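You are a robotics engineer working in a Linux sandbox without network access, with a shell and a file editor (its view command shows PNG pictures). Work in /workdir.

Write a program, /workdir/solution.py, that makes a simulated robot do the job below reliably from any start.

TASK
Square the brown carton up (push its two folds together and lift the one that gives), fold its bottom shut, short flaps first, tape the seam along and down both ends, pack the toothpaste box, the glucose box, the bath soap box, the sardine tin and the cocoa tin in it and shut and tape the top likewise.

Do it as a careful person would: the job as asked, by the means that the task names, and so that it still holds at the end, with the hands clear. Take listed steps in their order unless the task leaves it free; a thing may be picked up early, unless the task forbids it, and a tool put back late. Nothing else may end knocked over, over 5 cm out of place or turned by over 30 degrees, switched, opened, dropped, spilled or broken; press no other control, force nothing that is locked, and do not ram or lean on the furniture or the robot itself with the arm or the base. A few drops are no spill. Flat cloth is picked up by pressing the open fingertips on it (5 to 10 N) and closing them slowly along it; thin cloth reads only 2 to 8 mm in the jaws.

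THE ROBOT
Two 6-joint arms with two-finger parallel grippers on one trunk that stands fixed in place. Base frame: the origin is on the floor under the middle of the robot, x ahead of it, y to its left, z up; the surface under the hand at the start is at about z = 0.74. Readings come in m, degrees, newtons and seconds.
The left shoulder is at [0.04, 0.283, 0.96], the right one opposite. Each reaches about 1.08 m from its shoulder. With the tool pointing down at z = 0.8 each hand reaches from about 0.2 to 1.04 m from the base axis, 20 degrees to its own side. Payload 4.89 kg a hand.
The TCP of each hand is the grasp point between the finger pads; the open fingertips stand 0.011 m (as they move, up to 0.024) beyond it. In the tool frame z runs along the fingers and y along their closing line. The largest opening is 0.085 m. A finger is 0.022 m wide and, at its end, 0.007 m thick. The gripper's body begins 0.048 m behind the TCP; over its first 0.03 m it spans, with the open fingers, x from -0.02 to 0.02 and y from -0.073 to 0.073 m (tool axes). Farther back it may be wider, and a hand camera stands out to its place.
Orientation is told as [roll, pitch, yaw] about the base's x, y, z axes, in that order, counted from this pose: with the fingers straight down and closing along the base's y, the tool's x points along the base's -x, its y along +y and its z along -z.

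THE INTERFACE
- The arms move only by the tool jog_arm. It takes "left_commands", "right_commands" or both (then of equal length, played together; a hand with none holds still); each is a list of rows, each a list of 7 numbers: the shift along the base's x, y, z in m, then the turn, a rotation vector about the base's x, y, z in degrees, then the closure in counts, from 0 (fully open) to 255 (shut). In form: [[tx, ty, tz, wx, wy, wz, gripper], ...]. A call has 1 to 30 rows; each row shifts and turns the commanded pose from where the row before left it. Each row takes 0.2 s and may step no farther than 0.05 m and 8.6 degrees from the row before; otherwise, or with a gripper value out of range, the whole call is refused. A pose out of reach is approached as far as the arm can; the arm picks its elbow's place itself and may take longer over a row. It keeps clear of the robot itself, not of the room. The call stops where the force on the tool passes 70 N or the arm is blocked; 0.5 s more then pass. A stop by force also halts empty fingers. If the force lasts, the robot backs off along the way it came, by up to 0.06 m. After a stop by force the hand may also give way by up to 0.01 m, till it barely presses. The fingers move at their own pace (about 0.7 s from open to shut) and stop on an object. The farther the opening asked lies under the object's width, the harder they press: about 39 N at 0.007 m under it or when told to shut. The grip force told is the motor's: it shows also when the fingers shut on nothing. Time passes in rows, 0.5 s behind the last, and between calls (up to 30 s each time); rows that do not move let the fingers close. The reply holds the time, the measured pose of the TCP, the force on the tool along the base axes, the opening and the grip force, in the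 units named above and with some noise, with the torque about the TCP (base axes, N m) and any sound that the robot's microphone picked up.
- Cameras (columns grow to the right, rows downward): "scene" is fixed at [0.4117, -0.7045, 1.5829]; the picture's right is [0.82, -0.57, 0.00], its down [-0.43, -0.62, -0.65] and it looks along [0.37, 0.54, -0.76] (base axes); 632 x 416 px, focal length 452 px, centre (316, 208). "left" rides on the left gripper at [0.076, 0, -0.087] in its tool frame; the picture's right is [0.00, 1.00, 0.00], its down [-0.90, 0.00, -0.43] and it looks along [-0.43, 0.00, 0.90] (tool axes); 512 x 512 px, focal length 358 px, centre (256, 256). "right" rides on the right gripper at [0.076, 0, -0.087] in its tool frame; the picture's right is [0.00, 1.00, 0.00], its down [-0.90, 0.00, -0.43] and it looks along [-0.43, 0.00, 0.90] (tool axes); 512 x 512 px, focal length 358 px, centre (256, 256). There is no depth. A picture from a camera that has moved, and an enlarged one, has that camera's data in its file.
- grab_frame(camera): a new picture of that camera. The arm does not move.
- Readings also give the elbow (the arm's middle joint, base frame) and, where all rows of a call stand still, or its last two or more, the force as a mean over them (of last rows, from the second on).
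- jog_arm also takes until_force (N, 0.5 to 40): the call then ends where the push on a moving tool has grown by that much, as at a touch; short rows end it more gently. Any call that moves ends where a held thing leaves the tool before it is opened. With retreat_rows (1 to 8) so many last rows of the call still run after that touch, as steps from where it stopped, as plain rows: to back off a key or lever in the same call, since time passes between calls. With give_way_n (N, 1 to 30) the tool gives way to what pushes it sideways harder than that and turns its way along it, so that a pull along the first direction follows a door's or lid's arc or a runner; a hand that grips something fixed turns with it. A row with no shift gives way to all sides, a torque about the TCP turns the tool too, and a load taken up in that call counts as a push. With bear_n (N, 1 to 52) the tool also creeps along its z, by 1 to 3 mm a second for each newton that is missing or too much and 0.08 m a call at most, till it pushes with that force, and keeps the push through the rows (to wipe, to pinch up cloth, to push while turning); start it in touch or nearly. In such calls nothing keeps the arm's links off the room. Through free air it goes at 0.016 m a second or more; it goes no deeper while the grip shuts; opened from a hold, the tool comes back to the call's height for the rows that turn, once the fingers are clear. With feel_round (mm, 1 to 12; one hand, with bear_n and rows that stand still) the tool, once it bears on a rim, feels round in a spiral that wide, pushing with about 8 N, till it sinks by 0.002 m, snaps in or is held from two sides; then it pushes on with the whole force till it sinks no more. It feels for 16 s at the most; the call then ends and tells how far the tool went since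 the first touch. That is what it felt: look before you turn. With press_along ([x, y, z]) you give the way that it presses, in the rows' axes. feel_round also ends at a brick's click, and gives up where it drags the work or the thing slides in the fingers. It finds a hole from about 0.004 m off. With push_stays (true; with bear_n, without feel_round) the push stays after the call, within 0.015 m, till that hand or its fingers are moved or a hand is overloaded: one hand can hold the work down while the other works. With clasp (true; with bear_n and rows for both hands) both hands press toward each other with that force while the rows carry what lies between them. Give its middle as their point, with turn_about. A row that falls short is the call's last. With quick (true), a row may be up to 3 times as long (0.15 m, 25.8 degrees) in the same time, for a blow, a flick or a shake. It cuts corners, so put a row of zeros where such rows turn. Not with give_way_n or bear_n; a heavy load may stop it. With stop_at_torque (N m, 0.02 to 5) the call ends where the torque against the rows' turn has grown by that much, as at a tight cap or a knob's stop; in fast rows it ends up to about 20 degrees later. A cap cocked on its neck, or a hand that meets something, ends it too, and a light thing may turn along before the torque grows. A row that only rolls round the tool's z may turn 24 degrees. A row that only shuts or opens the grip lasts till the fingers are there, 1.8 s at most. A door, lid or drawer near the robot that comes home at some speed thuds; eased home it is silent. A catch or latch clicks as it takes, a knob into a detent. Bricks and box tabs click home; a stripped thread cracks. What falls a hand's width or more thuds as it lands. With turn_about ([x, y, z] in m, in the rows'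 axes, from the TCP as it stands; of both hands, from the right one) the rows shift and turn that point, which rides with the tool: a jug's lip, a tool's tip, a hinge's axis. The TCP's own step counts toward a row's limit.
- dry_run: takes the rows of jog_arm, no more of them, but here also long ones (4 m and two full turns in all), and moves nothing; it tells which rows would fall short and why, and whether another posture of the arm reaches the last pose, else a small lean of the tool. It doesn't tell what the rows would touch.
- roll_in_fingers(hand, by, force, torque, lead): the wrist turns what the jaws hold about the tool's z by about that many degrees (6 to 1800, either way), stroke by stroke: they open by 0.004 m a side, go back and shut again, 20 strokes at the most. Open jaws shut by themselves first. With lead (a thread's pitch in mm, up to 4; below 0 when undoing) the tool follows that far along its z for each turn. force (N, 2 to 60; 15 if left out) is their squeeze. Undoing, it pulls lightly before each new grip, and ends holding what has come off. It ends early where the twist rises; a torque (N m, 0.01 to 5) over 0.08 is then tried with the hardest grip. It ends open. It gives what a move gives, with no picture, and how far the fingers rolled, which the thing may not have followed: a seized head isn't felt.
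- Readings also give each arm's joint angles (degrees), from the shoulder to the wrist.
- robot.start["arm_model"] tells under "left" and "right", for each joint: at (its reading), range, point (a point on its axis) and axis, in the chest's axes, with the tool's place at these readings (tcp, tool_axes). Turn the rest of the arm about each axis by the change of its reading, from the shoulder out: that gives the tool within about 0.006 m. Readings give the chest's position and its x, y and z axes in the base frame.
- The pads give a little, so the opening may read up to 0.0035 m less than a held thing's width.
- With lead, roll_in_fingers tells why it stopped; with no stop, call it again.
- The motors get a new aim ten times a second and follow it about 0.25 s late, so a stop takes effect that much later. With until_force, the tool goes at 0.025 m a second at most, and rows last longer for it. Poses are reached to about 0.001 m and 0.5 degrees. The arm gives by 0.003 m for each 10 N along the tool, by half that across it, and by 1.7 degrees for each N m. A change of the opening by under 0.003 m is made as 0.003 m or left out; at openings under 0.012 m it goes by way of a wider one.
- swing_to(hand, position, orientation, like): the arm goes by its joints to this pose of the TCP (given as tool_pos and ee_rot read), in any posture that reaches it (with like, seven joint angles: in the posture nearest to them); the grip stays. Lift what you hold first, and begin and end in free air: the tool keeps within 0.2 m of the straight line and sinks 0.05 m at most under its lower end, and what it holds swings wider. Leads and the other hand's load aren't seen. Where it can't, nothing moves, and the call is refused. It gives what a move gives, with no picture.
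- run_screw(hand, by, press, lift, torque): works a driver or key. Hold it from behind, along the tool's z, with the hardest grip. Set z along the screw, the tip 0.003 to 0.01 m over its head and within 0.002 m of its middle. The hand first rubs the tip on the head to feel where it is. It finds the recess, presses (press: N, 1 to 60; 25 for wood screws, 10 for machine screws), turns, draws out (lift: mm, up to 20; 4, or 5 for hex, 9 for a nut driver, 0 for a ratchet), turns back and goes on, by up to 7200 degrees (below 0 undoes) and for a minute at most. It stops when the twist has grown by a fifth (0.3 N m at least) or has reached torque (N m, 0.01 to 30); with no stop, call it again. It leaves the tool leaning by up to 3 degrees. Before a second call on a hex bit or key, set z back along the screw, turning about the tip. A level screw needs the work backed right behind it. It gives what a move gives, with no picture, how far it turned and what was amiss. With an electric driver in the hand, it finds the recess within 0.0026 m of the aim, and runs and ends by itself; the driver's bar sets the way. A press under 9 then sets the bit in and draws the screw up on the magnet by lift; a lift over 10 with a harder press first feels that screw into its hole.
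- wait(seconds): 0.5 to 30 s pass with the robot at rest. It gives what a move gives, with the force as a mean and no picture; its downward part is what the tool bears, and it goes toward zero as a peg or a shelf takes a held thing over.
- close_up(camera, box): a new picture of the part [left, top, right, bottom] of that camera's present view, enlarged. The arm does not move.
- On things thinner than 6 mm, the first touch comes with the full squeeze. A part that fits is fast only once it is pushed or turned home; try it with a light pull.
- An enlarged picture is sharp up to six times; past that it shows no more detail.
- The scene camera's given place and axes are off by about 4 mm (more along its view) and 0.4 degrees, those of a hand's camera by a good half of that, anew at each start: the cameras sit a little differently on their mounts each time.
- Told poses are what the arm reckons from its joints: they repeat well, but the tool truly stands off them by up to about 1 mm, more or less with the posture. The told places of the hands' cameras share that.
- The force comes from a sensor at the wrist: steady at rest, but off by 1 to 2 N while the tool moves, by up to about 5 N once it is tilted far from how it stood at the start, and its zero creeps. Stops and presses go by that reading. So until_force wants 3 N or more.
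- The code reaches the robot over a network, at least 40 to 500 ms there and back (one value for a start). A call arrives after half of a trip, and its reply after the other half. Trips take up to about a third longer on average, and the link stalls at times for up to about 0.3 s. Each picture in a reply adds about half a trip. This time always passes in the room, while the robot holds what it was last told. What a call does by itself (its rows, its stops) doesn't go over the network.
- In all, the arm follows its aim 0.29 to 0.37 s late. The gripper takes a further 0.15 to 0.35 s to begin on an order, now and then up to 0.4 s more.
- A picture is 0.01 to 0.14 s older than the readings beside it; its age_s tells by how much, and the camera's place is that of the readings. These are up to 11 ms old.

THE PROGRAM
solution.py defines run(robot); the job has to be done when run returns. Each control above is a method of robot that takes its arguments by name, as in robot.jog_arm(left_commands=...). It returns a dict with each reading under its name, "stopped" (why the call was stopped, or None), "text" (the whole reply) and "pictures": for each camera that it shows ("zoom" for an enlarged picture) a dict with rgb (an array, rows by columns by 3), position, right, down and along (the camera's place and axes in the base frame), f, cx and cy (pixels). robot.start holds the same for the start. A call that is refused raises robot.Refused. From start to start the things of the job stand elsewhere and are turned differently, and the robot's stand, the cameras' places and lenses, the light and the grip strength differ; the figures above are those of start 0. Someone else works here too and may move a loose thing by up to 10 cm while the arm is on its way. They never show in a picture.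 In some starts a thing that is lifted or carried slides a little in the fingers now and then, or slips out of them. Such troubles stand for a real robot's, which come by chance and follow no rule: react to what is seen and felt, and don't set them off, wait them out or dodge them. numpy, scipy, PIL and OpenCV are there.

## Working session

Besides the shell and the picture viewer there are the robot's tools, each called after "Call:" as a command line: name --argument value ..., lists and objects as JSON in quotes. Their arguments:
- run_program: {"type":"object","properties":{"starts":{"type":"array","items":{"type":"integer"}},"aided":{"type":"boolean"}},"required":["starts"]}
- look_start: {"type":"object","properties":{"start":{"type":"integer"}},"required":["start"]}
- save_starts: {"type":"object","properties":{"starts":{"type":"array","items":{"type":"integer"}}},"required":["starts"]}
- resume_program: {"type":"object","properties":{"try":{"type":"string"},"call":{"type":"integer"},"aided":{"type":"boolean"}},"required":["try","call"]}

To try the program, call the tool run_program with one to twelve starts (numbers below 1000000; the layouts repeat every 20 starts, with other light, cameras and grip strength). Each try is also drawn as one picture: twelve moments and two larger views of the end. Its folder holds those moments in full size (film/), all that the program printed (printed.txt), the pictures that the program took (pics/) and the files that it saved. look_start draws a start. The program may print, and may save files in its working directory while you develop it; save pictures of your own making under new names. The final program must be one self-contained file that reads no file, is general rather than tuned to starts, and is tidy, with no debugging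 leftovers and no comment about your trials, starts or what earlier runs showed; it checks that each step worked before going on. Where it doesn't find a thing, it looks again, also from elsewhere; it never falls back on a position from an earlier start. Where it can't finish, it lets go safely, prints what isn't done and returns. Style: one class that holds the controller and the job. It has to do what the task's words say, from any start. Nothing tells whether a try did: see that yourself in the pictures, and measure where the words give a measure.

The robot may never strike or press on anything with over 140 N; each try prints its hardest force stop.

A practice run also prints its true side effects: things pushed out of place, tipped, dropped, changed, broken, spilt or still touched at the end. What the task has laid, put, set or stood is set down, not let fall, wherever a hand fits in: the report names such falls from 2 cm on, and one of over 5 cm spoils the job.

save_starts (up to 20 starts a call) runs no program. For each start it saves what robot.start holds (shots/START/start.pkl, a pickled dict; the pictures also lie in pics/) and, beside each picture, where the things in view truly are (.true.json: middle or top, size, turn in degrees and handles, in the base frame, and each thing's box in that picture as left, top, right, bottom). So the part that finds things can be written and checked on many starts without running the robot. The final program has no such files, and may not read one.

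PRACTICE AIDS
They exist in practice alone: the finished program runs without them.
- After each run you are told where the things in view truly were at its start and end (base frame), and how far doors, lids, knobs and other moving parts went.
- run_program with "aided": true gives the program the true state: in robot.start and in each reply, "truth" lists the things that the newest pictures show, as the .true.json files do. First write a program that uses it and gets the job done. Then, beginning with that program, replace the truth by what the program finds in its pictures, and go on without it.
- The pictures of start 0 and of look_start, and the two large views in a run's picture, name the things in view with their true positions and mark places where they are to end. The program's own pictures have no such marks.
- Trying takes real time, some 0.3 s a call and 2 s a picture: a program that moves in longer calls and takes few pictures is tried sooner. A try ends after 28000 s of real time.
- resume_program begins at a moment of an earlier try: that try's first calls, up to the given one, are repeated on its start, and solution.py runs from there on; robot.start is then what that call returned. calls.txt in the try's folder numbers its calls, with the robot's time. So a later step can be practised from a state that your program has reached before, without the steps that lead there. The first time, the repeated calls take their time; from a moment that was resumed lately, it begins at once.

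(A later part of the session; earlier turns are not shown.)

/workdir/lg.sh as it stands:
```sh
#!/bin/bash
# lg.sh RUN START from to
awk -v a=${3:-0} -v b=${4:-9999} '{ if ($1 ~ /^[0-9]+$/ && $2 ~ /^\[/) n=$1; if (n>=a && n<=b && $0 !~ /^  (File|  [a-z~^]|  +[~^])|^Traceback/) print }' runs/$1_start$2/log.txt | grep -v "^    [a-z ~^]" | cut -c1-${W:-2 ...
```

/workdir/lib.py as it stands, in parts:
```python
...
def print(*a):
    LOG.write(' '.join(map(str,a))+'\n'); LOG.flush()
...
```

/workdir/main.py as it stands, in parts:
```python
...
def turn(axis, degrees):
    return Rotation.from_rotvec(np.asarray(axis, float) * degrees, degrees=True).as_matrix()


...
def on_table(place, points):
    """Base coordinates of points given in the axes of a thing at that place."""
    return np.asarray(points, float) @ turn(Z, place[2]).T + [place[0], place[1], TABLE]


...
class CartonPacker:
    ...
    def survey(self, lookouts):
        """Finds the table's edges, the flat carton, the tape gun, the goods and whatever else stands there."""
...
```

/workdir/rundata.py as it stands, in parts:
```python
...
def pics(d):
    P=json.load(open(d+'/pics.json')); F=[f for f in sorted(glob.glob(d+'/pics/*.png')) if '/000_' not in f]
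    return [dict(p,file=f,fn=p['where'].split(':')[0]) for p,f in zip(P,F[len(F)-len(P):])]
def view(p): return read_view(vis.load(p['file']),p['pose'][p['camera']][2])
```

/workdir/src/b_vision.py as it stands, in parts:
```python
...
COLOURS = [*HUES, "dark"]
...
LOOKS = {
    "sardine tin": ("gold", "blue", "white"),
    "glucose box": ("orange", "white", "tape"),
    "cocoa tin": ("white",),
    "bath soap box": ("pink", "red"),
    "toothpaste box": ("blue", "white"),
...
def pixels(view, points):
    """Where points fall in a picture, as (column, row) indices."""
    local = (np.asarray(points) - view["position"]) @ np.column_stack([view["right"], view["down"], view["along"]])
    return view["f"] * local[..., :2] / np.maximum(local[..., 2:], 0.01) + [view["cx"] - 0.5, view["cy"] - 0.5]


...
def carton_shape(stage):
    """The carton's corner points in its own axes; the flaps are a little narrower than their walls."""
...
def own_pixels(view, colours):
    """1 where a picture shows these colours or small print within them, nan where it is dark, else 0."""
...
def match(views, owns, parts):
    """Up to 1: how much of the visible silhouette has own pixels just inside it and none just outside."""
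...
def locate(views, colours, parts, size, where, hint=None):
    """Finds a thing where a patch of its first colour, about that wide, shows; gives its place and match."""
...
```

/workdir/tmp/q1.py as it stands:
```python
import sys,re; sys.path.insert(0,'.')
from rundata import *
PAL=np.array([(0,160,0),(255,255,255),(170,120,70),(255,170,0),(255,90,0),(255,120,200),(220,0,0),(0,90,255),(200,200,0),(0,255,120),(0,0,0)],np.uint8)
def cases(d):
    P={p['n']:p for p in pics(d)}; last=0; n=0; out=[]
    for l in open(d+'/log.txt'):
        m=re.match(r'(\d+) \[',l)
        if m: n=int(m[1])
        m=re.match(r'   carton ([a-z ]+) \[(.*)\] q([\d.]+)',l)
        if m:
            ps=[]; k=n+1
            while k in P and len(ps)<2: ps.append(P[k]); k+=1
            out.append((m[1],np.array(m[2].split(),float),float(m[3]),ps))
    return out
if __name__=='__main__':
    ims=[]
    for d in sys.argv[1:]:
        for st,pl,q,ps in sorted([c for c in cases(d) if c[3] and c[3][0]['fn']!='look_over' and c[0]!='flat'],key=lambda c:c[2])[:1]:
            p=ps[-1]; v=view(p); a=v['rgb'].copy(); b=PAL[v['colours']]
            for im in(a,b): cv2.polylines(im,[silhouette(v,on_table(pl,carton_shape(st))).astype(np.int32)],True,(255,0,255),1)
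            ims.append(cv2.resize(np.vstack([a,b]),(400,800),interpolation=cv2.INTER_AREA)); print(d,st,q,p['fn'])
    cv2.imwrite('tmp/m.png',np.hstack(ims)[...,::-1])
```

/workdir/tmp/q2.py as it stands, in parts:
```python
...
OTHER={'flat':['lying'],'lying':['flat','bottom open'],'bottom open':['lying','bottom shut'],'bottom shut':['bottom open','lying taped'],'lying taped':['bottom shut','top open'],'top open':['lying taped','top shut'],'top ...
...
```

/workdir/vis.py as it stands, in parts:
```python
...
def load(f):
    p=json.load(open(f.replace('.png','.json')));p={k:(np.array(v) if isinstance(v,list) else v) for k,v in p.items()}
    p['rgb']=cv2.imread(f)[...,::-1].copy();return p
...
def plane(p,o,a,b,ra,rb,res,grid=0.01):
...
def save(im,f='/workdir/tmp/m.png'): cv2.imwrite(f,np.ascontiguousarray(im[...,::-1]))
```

```bash
cd /workdir && cat rundata.py mont.py tmp/q2.py; ls runs/029_start59 runs/029_start59/pics | head -80; W=200 ./lg.sh 029 59 128 190
```

```text
import json,glob,numpy as np,vis
from main import *
def true_carton(T, state):
    t = T['brown carton']; yaw = wrap(t['yaw'] + 90, 180); Q = turn(Z, yaw); c = np.array(t['centre'])
    if state == 'flat': c = c - .085 * Q[:, 1]
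    elif state == 'lying': c = c - .085 * np.cos(np.radians(T['left wall']['now'] if 'left wall' in T else 90)) * Q[:, 1]
    else: c = c + .087 * Q[:, 0] * (1 if c[2] > .84 else -1)
    return np.array([c[0], c[1], yaw])
def pics(d):
    P=json.load(open(d+'/pics.json')); F=[f for f in sorted(glob.glob(d+'/pics/*.png')) if '/000_' not in f]
    return [dict(p,file=f,fn=p['where'].split(':')[0]) for p,f in zip(P,F[len(F)-len(P):])]
def view(p): return read_view(vis.load(p['file']),p['pose'][p['camera']][2])
import sys
from PIL import Image, ImageDraw
def mont(files,out,cols=3,size=None):
    ims=[Image.open(f).convert('RGB') for f in files]
    if size: ims=[i.resize((size,int(i.height*size/i.width)),Image.LANCZOS) for i in ims]
    w=max(i.width for i in ims);h=max(i.height for i in ims)
    cols=min(cols,len(ims))
    W=Image.new('RGB',(w*cols,h*((len(ims)+cols-1)//cols)))
    for k,(i,f) in enumerate(zip(ims,files)):
        ImageDraw.Draw(i).text((3,3),f.split('/')[-1],fill=(255,255,0))
        W.paste(i,((k%cols)*w,(k//cols)*h))
    W.save(out)
if __name__=='__main__':
    mont(sys.argv[4:],sys.argv[1],int(sys.argv[2]),int(sys.argv[3]) or None)
import sys,glob; sys.path.insert(0,'.'); sys.path.insert(0,'tmp')
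from q1 import *
import collections
OTHER={'flat':['lying'],'lying':['flat','bottom open'],'bottom open':['lying','bottom shut'],'bottom shut':['bottom open','lying taped'],'lying taped':['bottom shut','top open'],'top open':['lying taped','top shut'],'top shut':['top open']}
def one(d):
    o=[]
    for st,pl,q,ps in cases(d):
        if not ps or ps[0]['fn']=='look_over' or q>.9: continue
        V=[view(p) for p in ps]; own=[own_pixels(v,LOOKS['carton']) for v in V]
        n=match(V,own,[on_table(pl,carton_shape(st))])
        w=max(locate(V,LOOKS['carton'],[carton_shape(s)],.2,lambda g:(g[...,0]>.36)&(g[...,1]<.3)&(g[...,0]<1.05),pl)[1] for s in OTHER[st]) if q<.8 else 0
        o.append((q,n,w,st,d[5:],ps[0]['fn']))
    return o
if __name__=='__main__':
    from multiprocessing import Pool
    R=sorted(sum(Pool(4).map(one,sorted(glob.glob('runs/02[7-9]_start*'))),[]),key=lambda r:r[1])
    for r in R[:12]: print('%.2f -> %.2f other %.2f'%r[:3],*r[3:])
    print(sorted(round(r[2],2) for r in R)[-10:])
runs/029_start59:
calls.txt
film
film.png
fixed.npy
log.txt
pics
pics.json
printed.txt
solution.py
states.pkl

runs/029_start59/pics:
000_left.json
000_left.png
000_right.json
000_right.png
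000_scene.json
000_scene.png
002_left.json
002_left.png
003_right.json
003_right.png
006_left.json
006_left.png
007_right.json
007_right.png
010_left.json
010_left.png
011_right.json
011_right.png
036_left.json
036_left.png
037_right.json
037_right.png
051_left.json
051_left.png
052_right.json
052_right.png
082_right.json
082_right.png
086_right.json
086_right.png
091_right.json
091_right.png
093_right.json
093_right.png
100_right.json
100_right.png
103_right.json
103_right.png
108_right.json
108_right.png
110_right.json
110_right.png
114_right.json
114_right.png
176_right.json
176_right.png
179_right.json
179_right.png
181_right.json
181_right.png
183_right.json
183_right.png
185_right.json
185_right.png
128 [223] press:479 L(614,-113,954) F(-0.9,3.0,18.9) w0 R(452,53,1013) F(0.0,-0.1,0.2) w22 M0.97 g37  bbf=90 C(492,-248,876)y21t90 fbf=90 lbf=90 rbf=90
129 [224] press:479 L(614,-113,954) F(-1.0,3.0,19.0) w0 R(452,52,1013) F(-0.5,2.4,1.1) w22 M1.17 g36  bbf=90 C(492,-248,876)y21t90 fbf=90 lbf=90 rbf=90
130 [225] press:479 L(614,-113,954) F(-0.8,2.8,18.9) w0 R(453,52,1012) F(-1.1,3.3,1.2) w22 M1.25 g37 ## heard: rip bbf=90 C(492,-248,876)y21t90 fbf=90 lbf=90 rbf=90
131 [226] press:479 L(614,-113,954) F(-0.3,2.0,18.8) w0 R(453,51,1013) F(-2.6,4.9,1.3) w22 M1.41 g37  bbf=90 C(492,-248,876)y21t90 fbf=90 lbf=90 rbf=90
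132 [227] roll:917 L(614,-113,954) F(0.0,1.8,18.6) w0 R(454,47,1008) F(-1.2,4.5,2.2) w22 M1.11 g37 ## heard: rip bbf=90 C(492,-248,876)y21t90 fbf=90 lbf=90 rbf=90
133 [228] roll:917 L(614,-113,954) F(-0.4,2.1,18.6) w0 R(456,41,1003) F(-1.1,5.1,2.7) w22 M1.26 g37  bbf=90 C(492,-248,876)y21t90 fbf=90 lbf=90 rbf=90
134 [229] roll:917 L(614,-113,954) F(-0.3,2.0,18.7) w0 R(458,35,998) F(-2.4,5.2,2.7) w22 M1.15 g37 ## heard: rip bbf=90 C(492,-249,876)y21t90 fbf=90 lbf=90 rbf=90
135 [230] roll:917 L(614,-113,954) F(-0.1,2.0,18.7) w0 R(461,29,993) F(-2.7,5.4,2.2) w22 M1.19 g37  bbf=90 C(492,-249,876)y21t90 fbf=90 lbf=90 rbf=90
136 [232] tape_seam:967 L(614,-113,954) F(-0.4,2.3,18.9) w0 R(477,-12,1028) F(-0.7,1.4,-0.9) w22 M0.88 g36 ## heard: snap bbf=90 C(492,-249,876)y21t90 fbf=90 lbf=90 rbf=90
137 [234] tape_seam:968 L(614,-113,954) F(-0.3,2.4,18.8) w0 R(472,1,1044) F(-0.1,-0.9,-0.9) w22 M0.60 g37  bbf=90 C(492,-249,876)y21t90 fbf=90 lbf=90 rbf=90
138 [237] tape_seam:971 L(580,195,1085) F(0.0,1.9,0.5) w0  bbf=90 C(494,-248,876)y21t90 fbf=90 lbf=90 rbf=90
139 [241] return_gun:897 R(671,-551,1093) F(-0.7,0.6,3.2) w0 STOP row 19 (right hand): the held thing left the tool; the commanded ## heard: thud bbf=90 C(492,-243,876)y21t90 fbf=90 lbf=90 rbf=90
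   MISHAP RuntimeError('stopped in row 19 (right hand): the held thing left the tool; the commanded pose is now the measured one')
140 [243] let_go:1231 L(580,195,1085) F(0.0,1.6,0.9) w0 R(671,-551,1093) F(-0.7,0.4,3.4) w0  bbf=90 C(492,-243,876)y21t90 fbf=90 lbf=90 rbf=90
141 [244] let_go:1240 L(580,195,1085) F(0.0,1.5,0.9) w11 R(671,-551,1093) F(-0.6,0.8,3.4) w11  bbf=90 C(492,-243,876)y21t90 fbf=90 lbf=90 rbf=90
142 [246] let_go:1241 L(590,213,1119) F(0.2,1.9,0.5) w11 R(641,-574,1105) F(0.6,-0.1,3.2) w11  bbf=90 C(492,-243,876)y21t90 fbf=90 lbf=90 rbf=90
143 [252] approach_gun:838 R(584,-655,900) F(-0.8,0.6,0.1) w60  C(492,-243,876)y21t90 fbf=90 lbf=90 rbf=90
   thing tape gun [ 0.6299 -0.658  76.2593]  q0.28 (-16,-13,-70) on
145 [258] look_over:500 R(450,-450,1240) F(-0.2,0.6,-0.3) w85  bbf=90 C(492,-243,876)y21t90 fbf=90 lbf=90 rbf=90
   thing tape gun [  0.6636  -0.6423 122.1718]  q0.21 (18,3,-24) on
147 [262] look_over:500 R(679,-451,1200) F(0.0,0.2,-0.5) w85  bbf=90 C(492,-243,876)y21t90 fbf=90 lbf=90 rbf=90
   thing tape gun [  0.6577  -0.6391 125.4422]  q0.23 (12,6,-21) on
149 [265] look_over:500 R(541,-449,1140) F(-0.5,0.8,-0.2) w85  bbf=90 C(492,-243,876)y21t90 fbf=90 lbf=90 rbf=90
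   thing tape gun [  0.6589  -0.6401 124.8542]  q0.27 (13,5,-21) on
151 [268] look_over:500 R(749,-450,1120) F(0.0,0.5,-1.0) w85  bbf=90 C(492,-243,876)y21t90 fbf=90 lbf=90 rbf=90
   thing tape gun [ 0.7215 -0.7568 67.4084]  q0.15 (75,-112,-79) on
   MISHAP RuntimeError('the tape gun is not seen')
153 [270] let_go:1231 L(590,213,1119) F(-0.2,2.0,0.6) w11 R(749,-450,1120) F(-0.7,0.9,-1.5) w85  bbf=90 C(492,-243,876)y21t90 fbf=90 lbf=90 rbf=90
154 [272] let_go:1240 L(590,213,1119) F(-0.3,2.0,0.5) w21 R(749,-450,1120) F(-0.2,0.6,-1.1) w85  bbf=90 C(492,-243,876)y21t90 fbf=90 lbf=90 rbf=90
155 [273] let_go:1241 L(601,232,1153) F(-0.1,1.7,0.7) w21 R(753,-450,1160) F(-0.4,0.7,-0.8) w85  bbf=90 C(492,-243,876)y21t90 fbf=90 lbf=90 rbf=90
156 [278] park:484 L(450,351,1079) F(0.2,1.2,0.0) w85 R(450,-620,1080) F(0.1,1.1,-0.8) w85  C(492,-243,876)y21t90 fbf=90 rbf=90
```

```bash
cd /workdir && python3 mont.py tmp/m.png 3 512 runs/029_start59/pics/{082,176,179,181,183,185}_right.png; cat vis.py; cat tmp/q1.py | head -40; cat mock.py
```

```text
import json,numpy as np,cv2
def load(f):
    p=json.load(open(f.replace('.png','.json')));p={k:(np.array(v) if isinstance(v,list) else v) for k,v in p.items()}
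    p['rgb']=cv2.imread(f)[...,::-1].copy();return p
def proj(p,P):
    G=np.asarray(P)-p['position'];d=G@p['along'];return np.stack([p['cx']+p['f']*(G@p['right'])/d,p['cy']+p['f']*(G@p['down'])/d],-1)
def ray(p,uv):
    d=p['along']+(uv[0]-p['cx'])/p['f']*p['right']+(uv[1]-p['cy'])/p['f']*p['down'];return d/np.linalg.norm(d)
def plane(p,o,a,b,ra,rb,res,grid=0.01):
    A=np.arange(ra[0],ra[1],res);B=np.arange(rb[1],rb[0],-res)
    P=np.asarray(o)+A[None,:,None]*a+B[:,None,None]*b;uv=proj(p,P)-.5
    im=cv2.remap(p['rgb'],uv[...,0].astype('f4'),uv[...,1].astype('f4'),cv2.INTER_CUBIC)
    if grid:
        for x in np.arange(np.ceil(ra[0]/grid)*grid,ra[1]-res,grid):
            i=int(round((x-ra[0])/res));im[::5,i]=255
            if round(x/grid)%2==0: cv2.putText(im,f'{x*1000:.0f}',(i-10,10),0,.35,(255,255,0))
        for y in np.arange(np.ceil(rb[0]/grid)*grid+grid,rb[1]-res,grid):
            i=int(round((rb[1]-y)/res));im[i,::5]=255
            if round(y/grid)%2==0: cv2.putText(im,f'{y*1000:.0f}',(0,i+3),0,.35,(255,255,0))
    return im
def save(im,f='/workdir/tmp/m.png'): cv2.imwrite(f,np.ascontiguousarray(im[...,::-1]))
import sys,re; sys.path.insert(0,'.')
from rundata import *
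PAL=np.array([(0,160,0),(255,255,255),(170,120,70),(255,170,0),(255,90,0),(255,120,200),(220,0,0),(0,90,255),(200,200,0),(0,255,120),(0,0,0)],np.uint8)
def cases(d):
    P={p['n']:p for p in pics(d)}; last=0; n=0; out=[]
    for l in open(d+'/log.txt'):
        m=re.match(r'(\d+) \[',l)
        if m: n=int(m[1])
        m=re.match(r'   carton ([a-z ]+) \[(.*)\] q([\d.]+)',l)
        if m:
            ps=[]; k=n+1
            while k in P and len(ps)<2: ps.append(P[k]); k+=1
            out.append((m[1],np.array(m[2].split(),float),float(m[3]),ps))
    return out
if __name__=='__main__':
    ims=[]
    for d in sys.argv[1:]:
        for st,pl,q,ps in sorted([c for c in cases(d) if c[3] and c[3][0]['fn']!='look_over' and c[0]!='flat'],key=lambda c:c[2])[:1]:
            p=ps[-1]; v=view(p); a=v['rgb'].copy(); b=PAL[v['colours']]
            for im in(a,b): cv2.polylines(im,[silhouette(v,on_table(pl,carton_shape(st))).astype(np.int32)],True,(255,0,255),1)
            ims.append(cv2.resize(np.vstack([a,b]),(400,800),interpolation=cv2.INTER_AREA)); print(d,st,q,p['fn'])
    cv2.imwrite('tmp/m.png',np.hstack(ims)[...,::-1])
import sys,pickle,collections,numpy as np
import ik as K
import main as M
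from main import *
from scipy.spatial import cKDTree
np.set_printoptions(precision=3, suppress=True, linewidth=200)
S=pickle.load(open('tmp/survey.pkl','rb'))
def where():
    f=sys._getframe(2)
    while f.f_code.co_name in('move','fly','follow','<dictcomp>','<listcomp>','set_opening','travel','jog_arm','press','roll'): f=f.f_back
    return f'{f.f_code.co_name}:{f.f_lineno}'
def sdf(B,c,A,h): q=np.abs((B[:,:3]-c)@A)-h; return np.linalg.norm(np.maximum(q,0),axis=1)+np.minimum(q.max(1),0)-B[:,3]
def part(b,p,R): return '[%.2f,%.2f,%.2f r%.2f]'%(*((b[:3]-p)@R),b[3])
class Robot:
    Refused=KeyError
    def __init__(s,L):
        s.P={'left':(np.array([.58,.2,1.03]),down(0)),'right':(np.array([.52,-.21,1.07]),down(0))}; s.w={'left':OPEN,'right':OPEN}; s.t=0; s.L=L
        s.start=s.read(); s.bad={}; s.j6={'left':0,'right':0}; s.calls=0; s.B={}
        F=L['fixed']; s.leaf=None
        if 'carton leaflet' in L['T']: s.leaf=L['T']['carton leaflet']+[0,0,90]
        else:
            G=F[(F[:,0]<F[:,0].min()+.03)] if len(F) else None; F=F[(F[:,1]>-.7)&(F[:,1]<.2)&(F[:,0]>L['near']+.38)]; G=F[F[:,0]<F[:,0].min()+.025]; s.leaf=np.array([F[:,0].min()+.0965,(G[:,1].min()+G[:,1].max())/2,0])
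        s.leafpts=on_table(s.leaf,[(u,v,z) for z in np.linspace(0,.265,22) for u in(-.0965+z*.55,.0965-z*.1) for v in np.linspace(-.21,.21,30)]+[(u,v,z) for z in np.linspace(0,.25,15) for u in np.linspace(-.0965+z*.55,.0965,8) for v in(-.21,.21)]); s.leaft=cKDTree(s.leafpts)
    def read(s):
        r={'stopped':None,'text':'snap','time_s':s.t}
        for h,(p,R) in s.P.items(): r.update({h+'_tool_pos':p.copy(),h+'_ee_rot':Rotation.from_matrix(R@down(0).T).as_euler('xyz',degrees=True),h+'_wrist_force':[0,0,0],h+'_grip_width':s.w[h]})
        return r
    def note(s,w,k,v,lim):
        if v<lim: key=(s.job.phase,w,k); s.bad[key]=min(s.bad.get(key,9e9),v)
    def jog_arm(s,left_commands=None,right_commands=None,until_force=None):
        C={h:c for h,c in(('left',left_commands),('right',right_commands)) if c}; w=where(); n=len(next(iter(C.values()))); s.t+=.7+.2*n; s.calls+=1; j=s.job
        assert n<=30
        for i in range(n):
            for h,c in C.items():
                r=np.array(c[i]); assert np.linalg.norm(r[:3])<=.05 and np.linalg.norm(r[3:6])<=8.6,(w,r)
                if until_force: s.t+=max(0,np.linalg.norm(r[:3])/.025-.2)/len(C)
                s.P[h]=(s.P[h][0]+r[:3],turn(r[3:6],1)@s.P[h][1]); s.w[h]=float(np.interp(r[6],[0,140,200,255],[OPEN,.038,.02,0]))
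            if i%2 and i<n-1: continue
            for h in SIDE:
                if h not in C and h in s.B: continue
                p,R=s.P[h]; gun=None; held=h=='right' and j.gun_in_hand
                if held: G=R@(turn(Y,-25)@down(180)).T; gun=(K.GUN-GUN_GRIP)@G.T+p+PAD_MIDDLE*R[:,2]
                q,slack,B=K.whole(SIDE[h],p,R,max(s.w[h],.022 if held else 0),gun); s.B[h]=B
                if h not in C: continue
                H=h[0].upper(); s.note(w,H+' reach',slack*1000,4); s.note(w,H+' j3',164-q[2],3); s.note(w,H+' j4',q[3]+66,5); s.note(w,H+' j5',min(q[4],180-q[4]),14)
                s.j6[h]+=wrap(q[5]-s.j6[h]); s.note(w,H+' j6',175-abs(s.j6[h]),4)
                far=np.linalg.norm(B[:,:3]-p,axis=1)>.062
                if gun is not None and w.startswith(('take_gun','return_gun')): far&=(B[:,2]>.8)|(B[:,3]>0)
                on=far&(B[:,0]+B[:,3]>s.L['near'])
                s.note(w,H+' table'+(part(B[on][(B[on,2]-B[on,3]).argmin()],p,R) if on.any() else ''),(B[on,2]-B[on,3]).min()*1000-740 if on.any() else 99,10)
                near=np.linalg.norm(B[:,:3]-p,axis=1)<.4
                d=sdf(B[near],np.array([.04,0,.78]),np.eye(3),np.array([.10,.5,.05])); s.note(w,H+' beam'+part(B[near][d.argmin()],p,R),d.min()*1000,5)
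                s.note(w,H+' leaf',(s.leaft.query(B[:,:3],distance_upper_bound=.1)[0]-B[:,3]).min()*1000,15)
                if j.places and not j.gun_in_hand and not w.startswith(('take_gun','return_gun')):
                    s.note(w,H+' gun',(cKDTree(on_table(j.places['tape gun'],K.GUN)).query(B[:,:3],distance_upper_bound=.1)[0]-B[:,3]).min()*1000,14)
                for nme in GOODS:
                    if nme in j.places and nme!=j.current:
                        l,ww,hh=GOODS[nme][0]; k=.85 if nme==ROUND else 1; s.note(w,H+' '+nme[:4],sdf(B,on_table(j.places[nme],[0,0,hh/2]),turn(Z,j.places[nme][2]),np.array([l*k,ww*k,hh])/2).min()*1000,7)
                if j.box is not None and not w.startswith(('tip_over','fold_','square_up','pinch')):
                    hu,hv,ht,hollow=j.box; d=sdf(B[far],j.at(0,0,ht/2),j.axes(),np.array([hu,hv,ht/2]))
                    if hollow: d=np.maximum(d,-sdf(B[far],j.at(0,0,ht),j.axes(),np.array([hu-.0035,hv-.0035,ht-.007]))-2*B[far,3])
                    s.note(w,H+' carton'+str(j.current)[:4]+part(B[far][d.argmin()],p,R),d.min()*1000,-8 if held and w.startswith('tape_seam') else 4)
            s.note(w,'arms',K.gap(s.B['left'],s.B['right'])[0]*1000,12) if np.linalg.norm(s.P['left'][0]-s.P['right'][0])<.5 else 0
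        return s.read()
    def wait(s,seconds): s.t+=seconds; return s.read()
class Job(CartonPacker):
    phase='start'; current=None; box=None; moved=(); gun_in_hand=None
    def picture(s,c): s.robot.t+=.3
    def survey(s,lookouts):
        for l in lookouts: s.look_over(SIDE,*l)
        L=s.robot.L; s.carton=L['carton'].copy(); s.places={k:v.copy() for k,v in L['places'].items()}; s.near_edge,s.left_edge,s.fixed=L['near'],L['left'],L['fixed']
    def see_carton(s,v,stages):
        s.stage=state=stages[0]
        s.box=None if state=='flat' else (.137,.124,.177,0) if 'lying' in state else (.089,.124,HEIGHT[state]+.003,'open' in state)
        s.phase=state; return 1
    def sighting(s,n,v,w,base=0): return 1,s.places[n],False
    def hub_offset(s): s.gun_in_hand=True; return np.zeros(3)
    def taped(s,v): return True
    def succeeds(s,step,*a,hands=None): step(*a); return True
    def press(s,d,force,far,rest=None):
        g=.004+force/3000 if force!=16 else 0; s.move({h:[shifted(s.aim[h],g*w)] for h,w in d.items()}); s.robot.t+=2; return dict.fromkeys(d,g)
    def roll(s,path,inward,force,rest,depth):
        for st in path: s.move({'right':[shifted(s.roller_pose(*st),.002*inward)]},step=.012)
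        return .003
    def pinch_flap(s,h): s.set_opening(h,SHUT); s.creased.add(h)
    def set_opening(s,h,o):
        super().set_opening(h,o)
        if h=='right' and o>0: s.gun_in_hand=None
    def width(s,h): return .022 if h=='right' else GOODS[s.current][0][1] if s.current else .085
    def take_good(s,n,*a): s.current=n; super().take_good(n,*a)
    def approach_good(s,n,*a): s.current=None; return super().approach_good(n,*a)
    def lifting_place(s,n,h): r=super().lifting_place(n,h); s.lifts=getattr(s,'lifts','')+f' {apart(r,s.places[n])*100:.0f}'; return r
    def lower_good(s,n,p,h,lo,hi): return super().lower_good(n,p,h,lo+(lo>0)*{'bath':.034,'sard':.04}.get(n[:4],0),hi)
    def move_good(s,n,k,g): s.current=n; a=s.places[n]; super().move_good(n,k,g); s.moved+=(f"{n[:4]}{'' if g else '-drag'}{(s.places[n]-a)[:2]}",)
    def slide_flat(s,g): s.moved+=(f'flat{g-s.carton}',); super().slide_flat(g)
    def force(s,h): w=where(); s.k=getattr(s,'k',0)+1; return (SIDE[h]*s.axes()[:,1]*(12 if np.linalg.norm(s.aim['left'][0]-s.aim['right'][0])<.275 else 0)) if w.startswith(('tip_over','<genexpr>')) else np.array([0,0,9. if s.aim['right'][0][2]<.888 else 0])
    def move(s,ways,step=.045,sweep=8.4,guard=None):
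        if guard==6 and step==.005: super().move({'right':[shifted(s.aim['right'],.016*s.axes()[:,1])]}); return True
        if guard==4: ways={h:[shifted(w[-1],.008*Z)] for h,w in ways.items()}
        return super().move(ways,step,sweep,guard) or guard==4
def one(k):
    r=Robot(S[k]); j=Job(r); r.job=j
    try: j.run()
    except RuntimeError as e: print(k,'FAIL',e)
    return k,f'{k} t={r.t:.0f} calls={r.calls} edge {j.near_edge:.2f} work {j.work_place[:2]} '+' '.join(j.moved)+' lifts'+getattr(j,'lifts',''),r.bad
if __name__=='__main__':
    from multiprocessing import Pool
    ks=[int(a) for a in sys.argv[1:]] or range(20); allb=collections.defaultdict(list)
    for k,o,bad in Pool(2).imap(one,ks):
        print(o,flush=True)
        for key,v in bad.items(): allb[key].append((round(v),k))
    for key,v in sorted(allb.items(),key=lambda x:(x[0][0],int(x[0][1].split(':')[1]))): v.sort(); print(*key,len(v),' '.join(f'{a}@{k}' for a,k in v[:5]))
```

View /workdir/tmp/m.png

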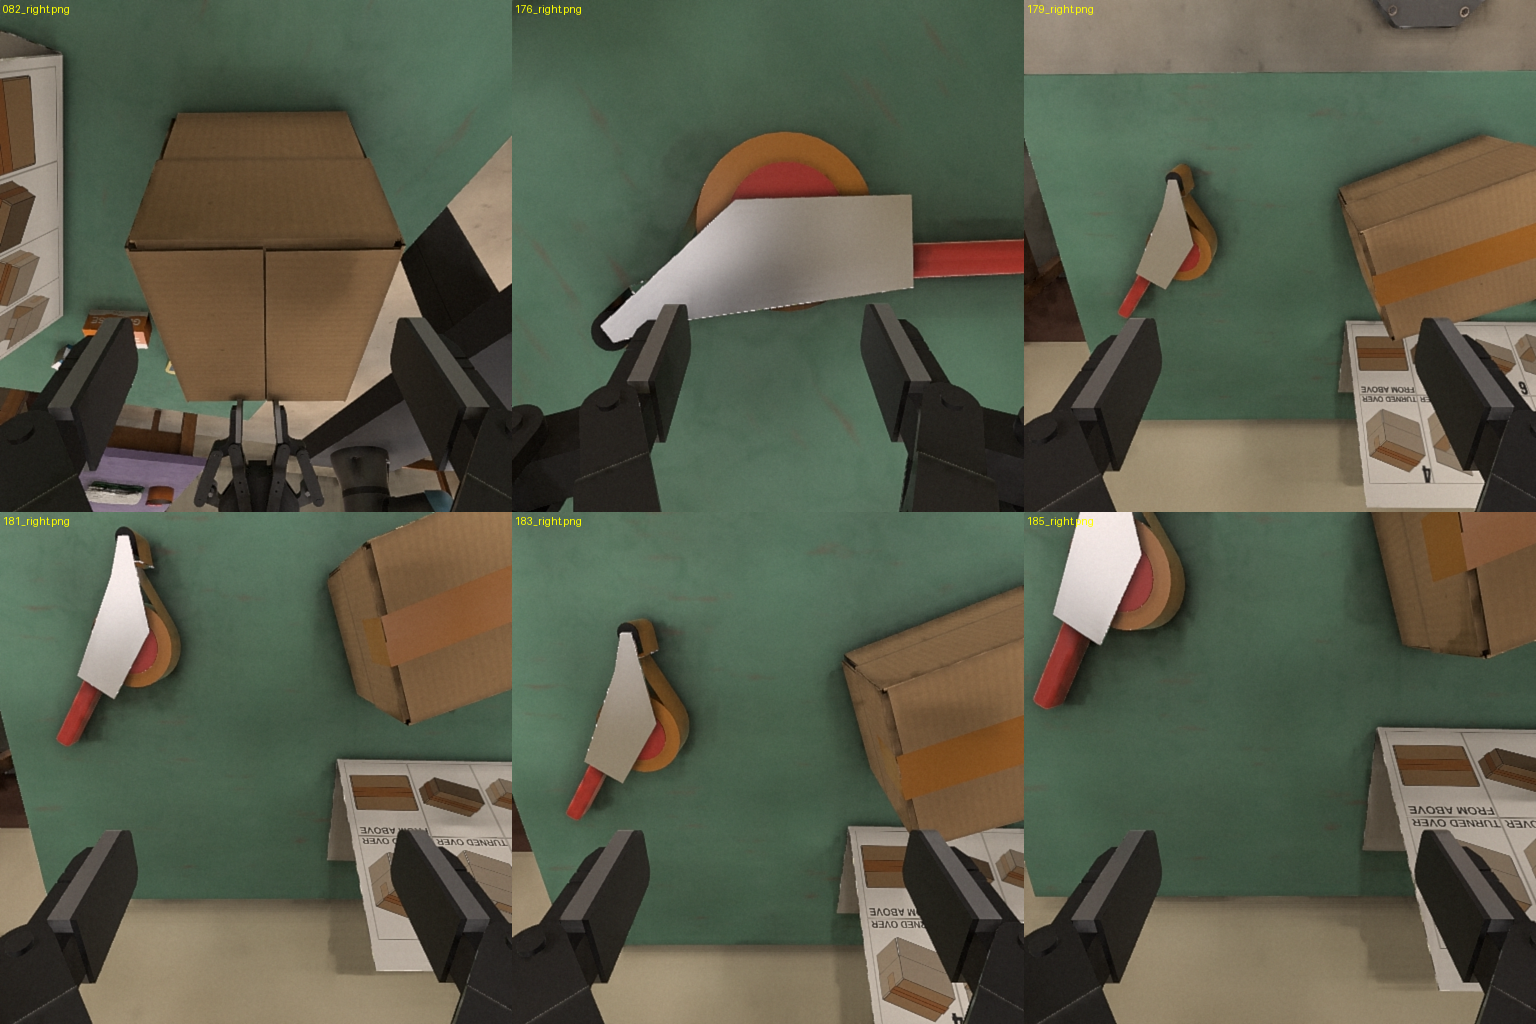

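```bash
cd /workdir && cat > tmp/f1.py <<'E'
import sys; sys.path.insert(0,'.')
from rundata import *
P=pics('runs/029_start59'); ps=[p for p in P if p['file'].split('/')[-1][:3] in('176','181','185','183')]
print(ps[0]['truth']['red tape gun'])
t=ps[0]['truth']['red tape gun']; R=turn(Z,t['yaw']); ims=[]
for p in ps:
    v=vis.load(p['file']); ims.append(vis.plane(v,np.array([*t['centre'][:2],.74+.056]),R[:,0],R[:,1],(-.18,.18),(-.09,.09),.0005))
vis.save(np.vstack([np.hstack(ims[:2]),np.hstack(ims[2:])]))
for p in ps:
    v=view(p); q=pixels(v,np.array([*t['centre'][:2],.796])+np.array([[x,.02,0] for x in(-.04,0,.04,.08)])@R.T).astype(int)
    print([ (COLOURS[v['colours'][r,c]],v['rgb'][r,c].tolist()) for c,r in q if 0<=r<512])
E
python3 tmp/f1.py
cat > tmp/q3.py <<'E'
import sys,glob; sys.path.insert(0,'.'); sys.path.insert(0,'tmp')
from q1 import *
from q2 import OTHER
def one(d):
    o=[]
    for st,pl,q,ps in cases(d):
        if not ps or ps[0]['fn']=='look_over': continue
        V=[view(p) for p in ps]; own=[own_pixels(v,LOOKS['carton']) for v in V]
        n=match(V,own,[on_table(pl,carton_shape(st))])
        for s in OTHER[st]:
            if ps[0]['fn']=='watch_carton' and not(st=='bottom shut' and s=='bottom open' or st=='top shut'): continue
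            o.append((st,s,ps[0]['fn'],n,locate(V,LOOKS['carton'],[carton_shape(s)],.2,lambda g:(g[...,0]>.36)&(g[...,1]<.3)&(g[...,0]<1.05),pl)[1],d[5:]))
    return o
if __name__=='__main__':
    from multiprocessing import Pool
    import collections
    R=sum(Pool(4).map(one,sorted(glob.glob('runs/029_start5*'))),[]); G=collections.defaultdict(list)
    for r in R: G[r[:3]].append(r[3:])
    for k,v in G.items(): print(k,len(v),'true min %.2f'%min(x[0] for x in v),'wrong max %.2f'%max(x[1] for x in v),max(v,key=lambda x:x[1])[2])
E
time OMP_NUM_THREADS=1 python3 tmp/q3.py; nproc
```

```text
{'name': 'red tape gun', 'centre': [0.646, -0.645, 0.767], 'size': [0.307, 0.125, 0.058], 'yaw': 146.0, 'tilt': 176, 'foot_top_z': [0.727, 0.808], 'handles': [[0.713, -0.712, 0.761]]}
[('white', [141, 128, 111]), ('white', [133, 124, 110]), ('white', [119, 112, 106]), ('white', [175, 167, 167])]
[('white', [187, 175, 167]), ('white', [194, 185, 178]), ('white', [218, 210, 206]), ('white', [238, 229, 225])]
[('white', [157, 134, 114]), ('white', [142, 130, 109]), ('white', [149, 137, 119]), ('white', [162, 150, 137])]
[('white', [200, 193, 189]), ('white', [218, 211, 207]), ('white', [238, 227, 223])]
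('flat', 'lying', 'find_carton') 9 true min 0.96 wrong max 0.25 029_start57
('lying', 'flat', 'find_carton') 6 true min 0.90 wrong max 0.27 029_start53
('lying', 'bottom open', 'find_carton') 6 true min 0.90 wrong max 0.32 029_start53
('bottom open', 'lying', 'find_carton') 6 true min 0.85 wrong max 0.34 029_start57
('bottom open', 'bottom shut', 'find_carton') 6 true min 0.85 wrong max 0.55 029_start59
('bottom shut', 'bottom open', 'watch_carton') 8 true min 0.95 wrong max 0.70 029_start55
('bottom shut', 'bottom open', 'find_carton') 7 true min 0.88 wrong max 0.44 029_start57
('bottom shut', 'lying taped', 'find_carton') 7 true min 0.88 wrong max 0.86 029_start57
('lying taped', 'bottom shut', 'find_carton') 5 true min 0.92 wrong max 0.74 029_start55
('lying taped', 'top open', 'find_carton') 5 true min 0.92 wrong max 0.73 029_start55
('top open', 'lying taped', 'find_carton') 10 true min 0.92 wrong max 0.87 029_start57
('top open', 'top shut', 'find_carton') 10 true min 0.92 wrong max 0.51 029_start55
('top shut', 'top open', 'watch_carton') 8 true min 0.98 wrong max 0.72 029_start57
('top shut', 'top open', 'find_carton') 8 true min 0.96 wrong max 0.40 029_start54
2
real	0m29.825s
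user	0m50.913s
sys	0m1.358s
```

View /workdir/tmp/m.png

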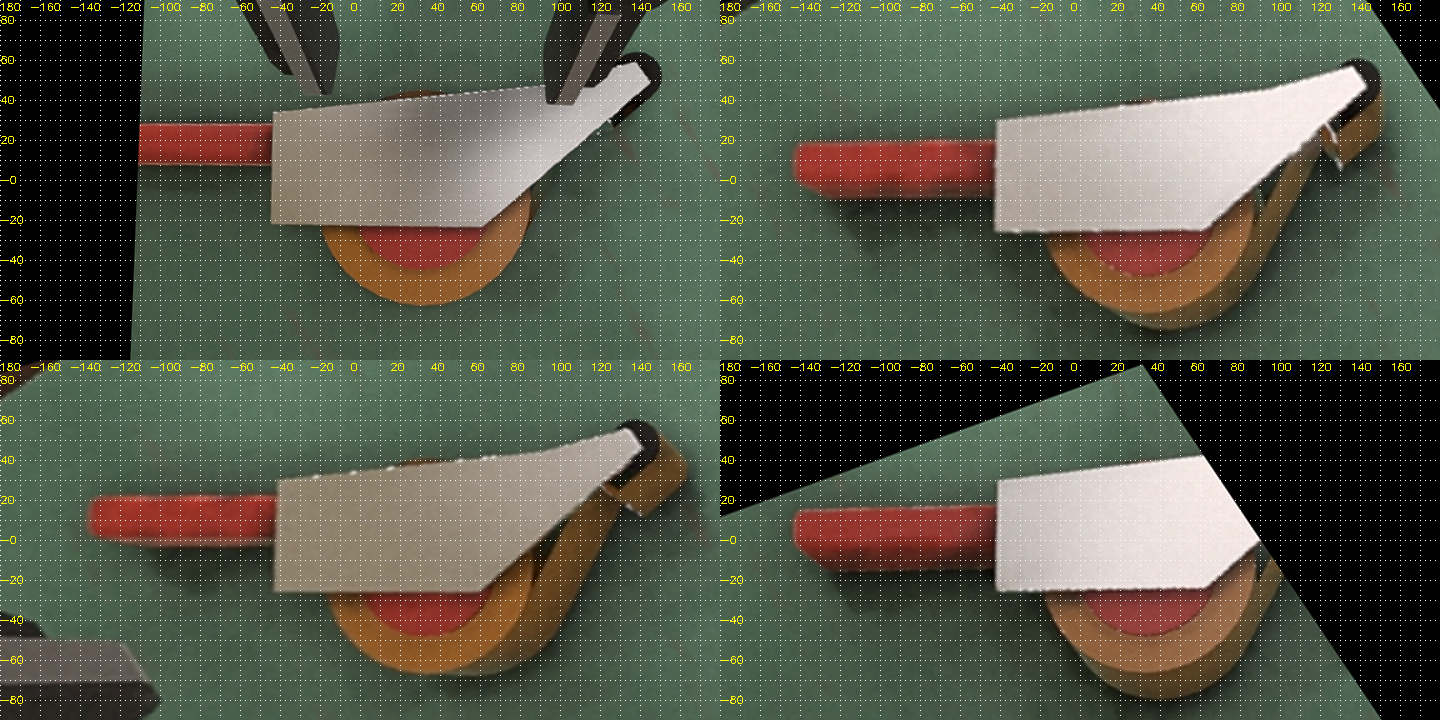

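```bash
cd /workdir && cat ik.py | head -70; python3 - <<'E'
import pickle,numpy as np
np.set_printoptions(precision=2,suppress=True,linewidth=200)
S=pickle.load(open('tmp/survey.pkl','rb'))
for k in range(20):
    L=S[k]; F=L['fixed']; F=F[F[:,0]>L['near']+.35]
    print(k,L['places']['tape gun'],'near %.2f left %.2f'%(L['near'],L['left']),'leaf',F.min(0),F[:,1].max().round(2), 'goods ymin %.2f'%min(v[1] for n,v in L['places'].items() if n!='tape gun'))
E
```

```text
from geo import *
def ik(sg,p,R):
    B=np.array([.06,sg*.42,.96]); z=R[:,2]; W=p-.242*z; d=W-B; r=np.hypot(*d[:2])
    ph=np.arctan2(d[1],d[0])+sg*np.arcsin(min(1,.1333/r)); D=np.array([np.cos(ph),np.sin(ph),0]); L=sg*np.array([D[1],-D[0],0])
    A=sg*unit(np.cross(L,z)); w2=W-.0997*A; w1=w2-.1333*L; a,b=(w1-B)@D,(w1-B)[2]; l=np.hypot(a,b)
    slack=.8172-l; l=min(l,.817)
    j3=np.pi-np.arccos((.425**2+.3922**2-l*l)/(2*.425*.3922)); j1=np.arctan2(a,b)-np.arccos((.425**2+l*l-.3922**2)/(2*.425*l))
    el=B+.425*(np.sin(j1)*D+np.cos(j1)*Z); j4=np.arctan2(A[2],A@D)+j1+j3
    j5=np.arccos(z@L); j6=np.arctan2(-sg*(A@R[:,1]),-(A@R[:,0]))
    q=np.degrees([-sg*ph,j1,j3,j4,j5,j6])
    S=np.vstack([seg(B+.138*L,el+.138*L,.055),seg(el+.138*L,el,.06),seg(el,w1,.04),seg(w1-.02*L,w2+.015*L,.041),seg(w2-.04*A,W,.041),seg(W-.02*z,p-.13*z,.04)])
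    return q,slack,S
def whole(sg,p,R,w,gun=None):
    q,slack,S=ik(sg,p,R); P,n=world(p,R,w); P=P[::4]
    if gun is not None: P=np.vstack([P,gun[::2]])
    return q,slack,np.vstack([np.column_stack([P,np.zeros(len(P))]),S])
if __name__=='__main__':
    for h,sg in(('left',1),('right',-1)):
        a=Arm(h); p,R=np.array([.55,sg*.05,.9]),turn(Y,-30)@turn(X,-sg*25)@rpy(0,0,-sg*50); a.to(p,R); print(a.q,ik(sg,p,R)[:2])
0 [ 0.85 -0.63  3.99] near 0.51 left 0.40 leaf [ 0.91 -0.89] -0.04 goods ymin -0.07
1 [  0.8   -0.56 -10.02] near 0.46 left 0.45 leaf [ 0.91 -0.84] 0.45 goods ymin 0.07
2 [ 0.61 -0.73 11.26] near 0.36 left 0.30 leaf [ 0.76 -0.92] -0.13 goods ymin -0.09
3 [ 0.63 -0.58 23.77] near 0.36 left 0.35 leaf [ 0.8  -0.92] -0.07 goods ymin -0.03
4 [ 0.6  -0.56 32.47] near 0.36 left 0.45 leaf [ 0.77 -0.84] 0.44 goods ymin 0.09
5 [ 0.73 -0.55  9.37] near 0.46 left 0.45 leaf [ 0.91 -0.84] 0.45 goods ymin 0.09
6 [ 0.73 -0.53 -0.89] near 0.46 left 0.45 leaf [ 0.91 -0.84] 0.44 goods ymin 0.10
7 [ 0.62 -0.71 10.03] near 0.41 left 0.30 leaf [ 0.8  -0.92] -0.13 goods ymin -0.09
8 [ 0.73 -0.55 26.66] near 0.51 left 0.41 leaf [ 0.91 -0.89] 0.4 goods ymin 0.04
9 [ 0.69 -0.53 23.15] near 0.46 left 0.45 leaf [ 0.9  -0.84] 0.45 goods ymin 0.03
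10 [ 0.62 -0.59 25.75] near 0.37 left 0.40 leaf [ 0.8  -0.89] -0.03 goods ymin 0.05
11 [ 0.72 -0.6  10.51] near 0.51 left 0.40 leaf [ 0.86 -0.89] -0.04 goods ymin 0.01
12 [ 0.71 -0.55  6.33] near 0.46 left 0.40 leaf [ 0.81 -0.89] 0.4 goods ymin 0.04
13 [ 0.61 -0.51  0.22] near 0.42 left 0.50 leaf [ 0.86 -0.79] 0.5 goods ymin 0.03
14 [ 0.74 -0.63 32.81] near 0.41 left 0.40 leaf [ 0.8  -0.89] 0.4 goods ymin 0.06
15 [ 0.67 -0.7   9.72] near 0.46 left 0.30 leaf [ 0.81 -0.93] -0.14 goods ymin -0.09
16 [ 0.62 -0.52 -1.39] near 0.36 left 0.50 leaf [ 0.85 -0.79] 0.49 goods ymin 0.13
17 [ 0.6  -0.55  4.49] near 0.36 left 0.39 leaf [ 0.8  -0.89] 0.04 goods ymin 0.05
18 [ 0.69 -0.67  0.33] near 0.46 left 0.30 leaf [ 0.81 -0.93] -0.07 goods ymin -0.07
19 [ 0.67 -0.58 19.74] near 0.36 left 0.45 leaf [ 0.8  -0.85] 0.45 goods ymin 0.03
```

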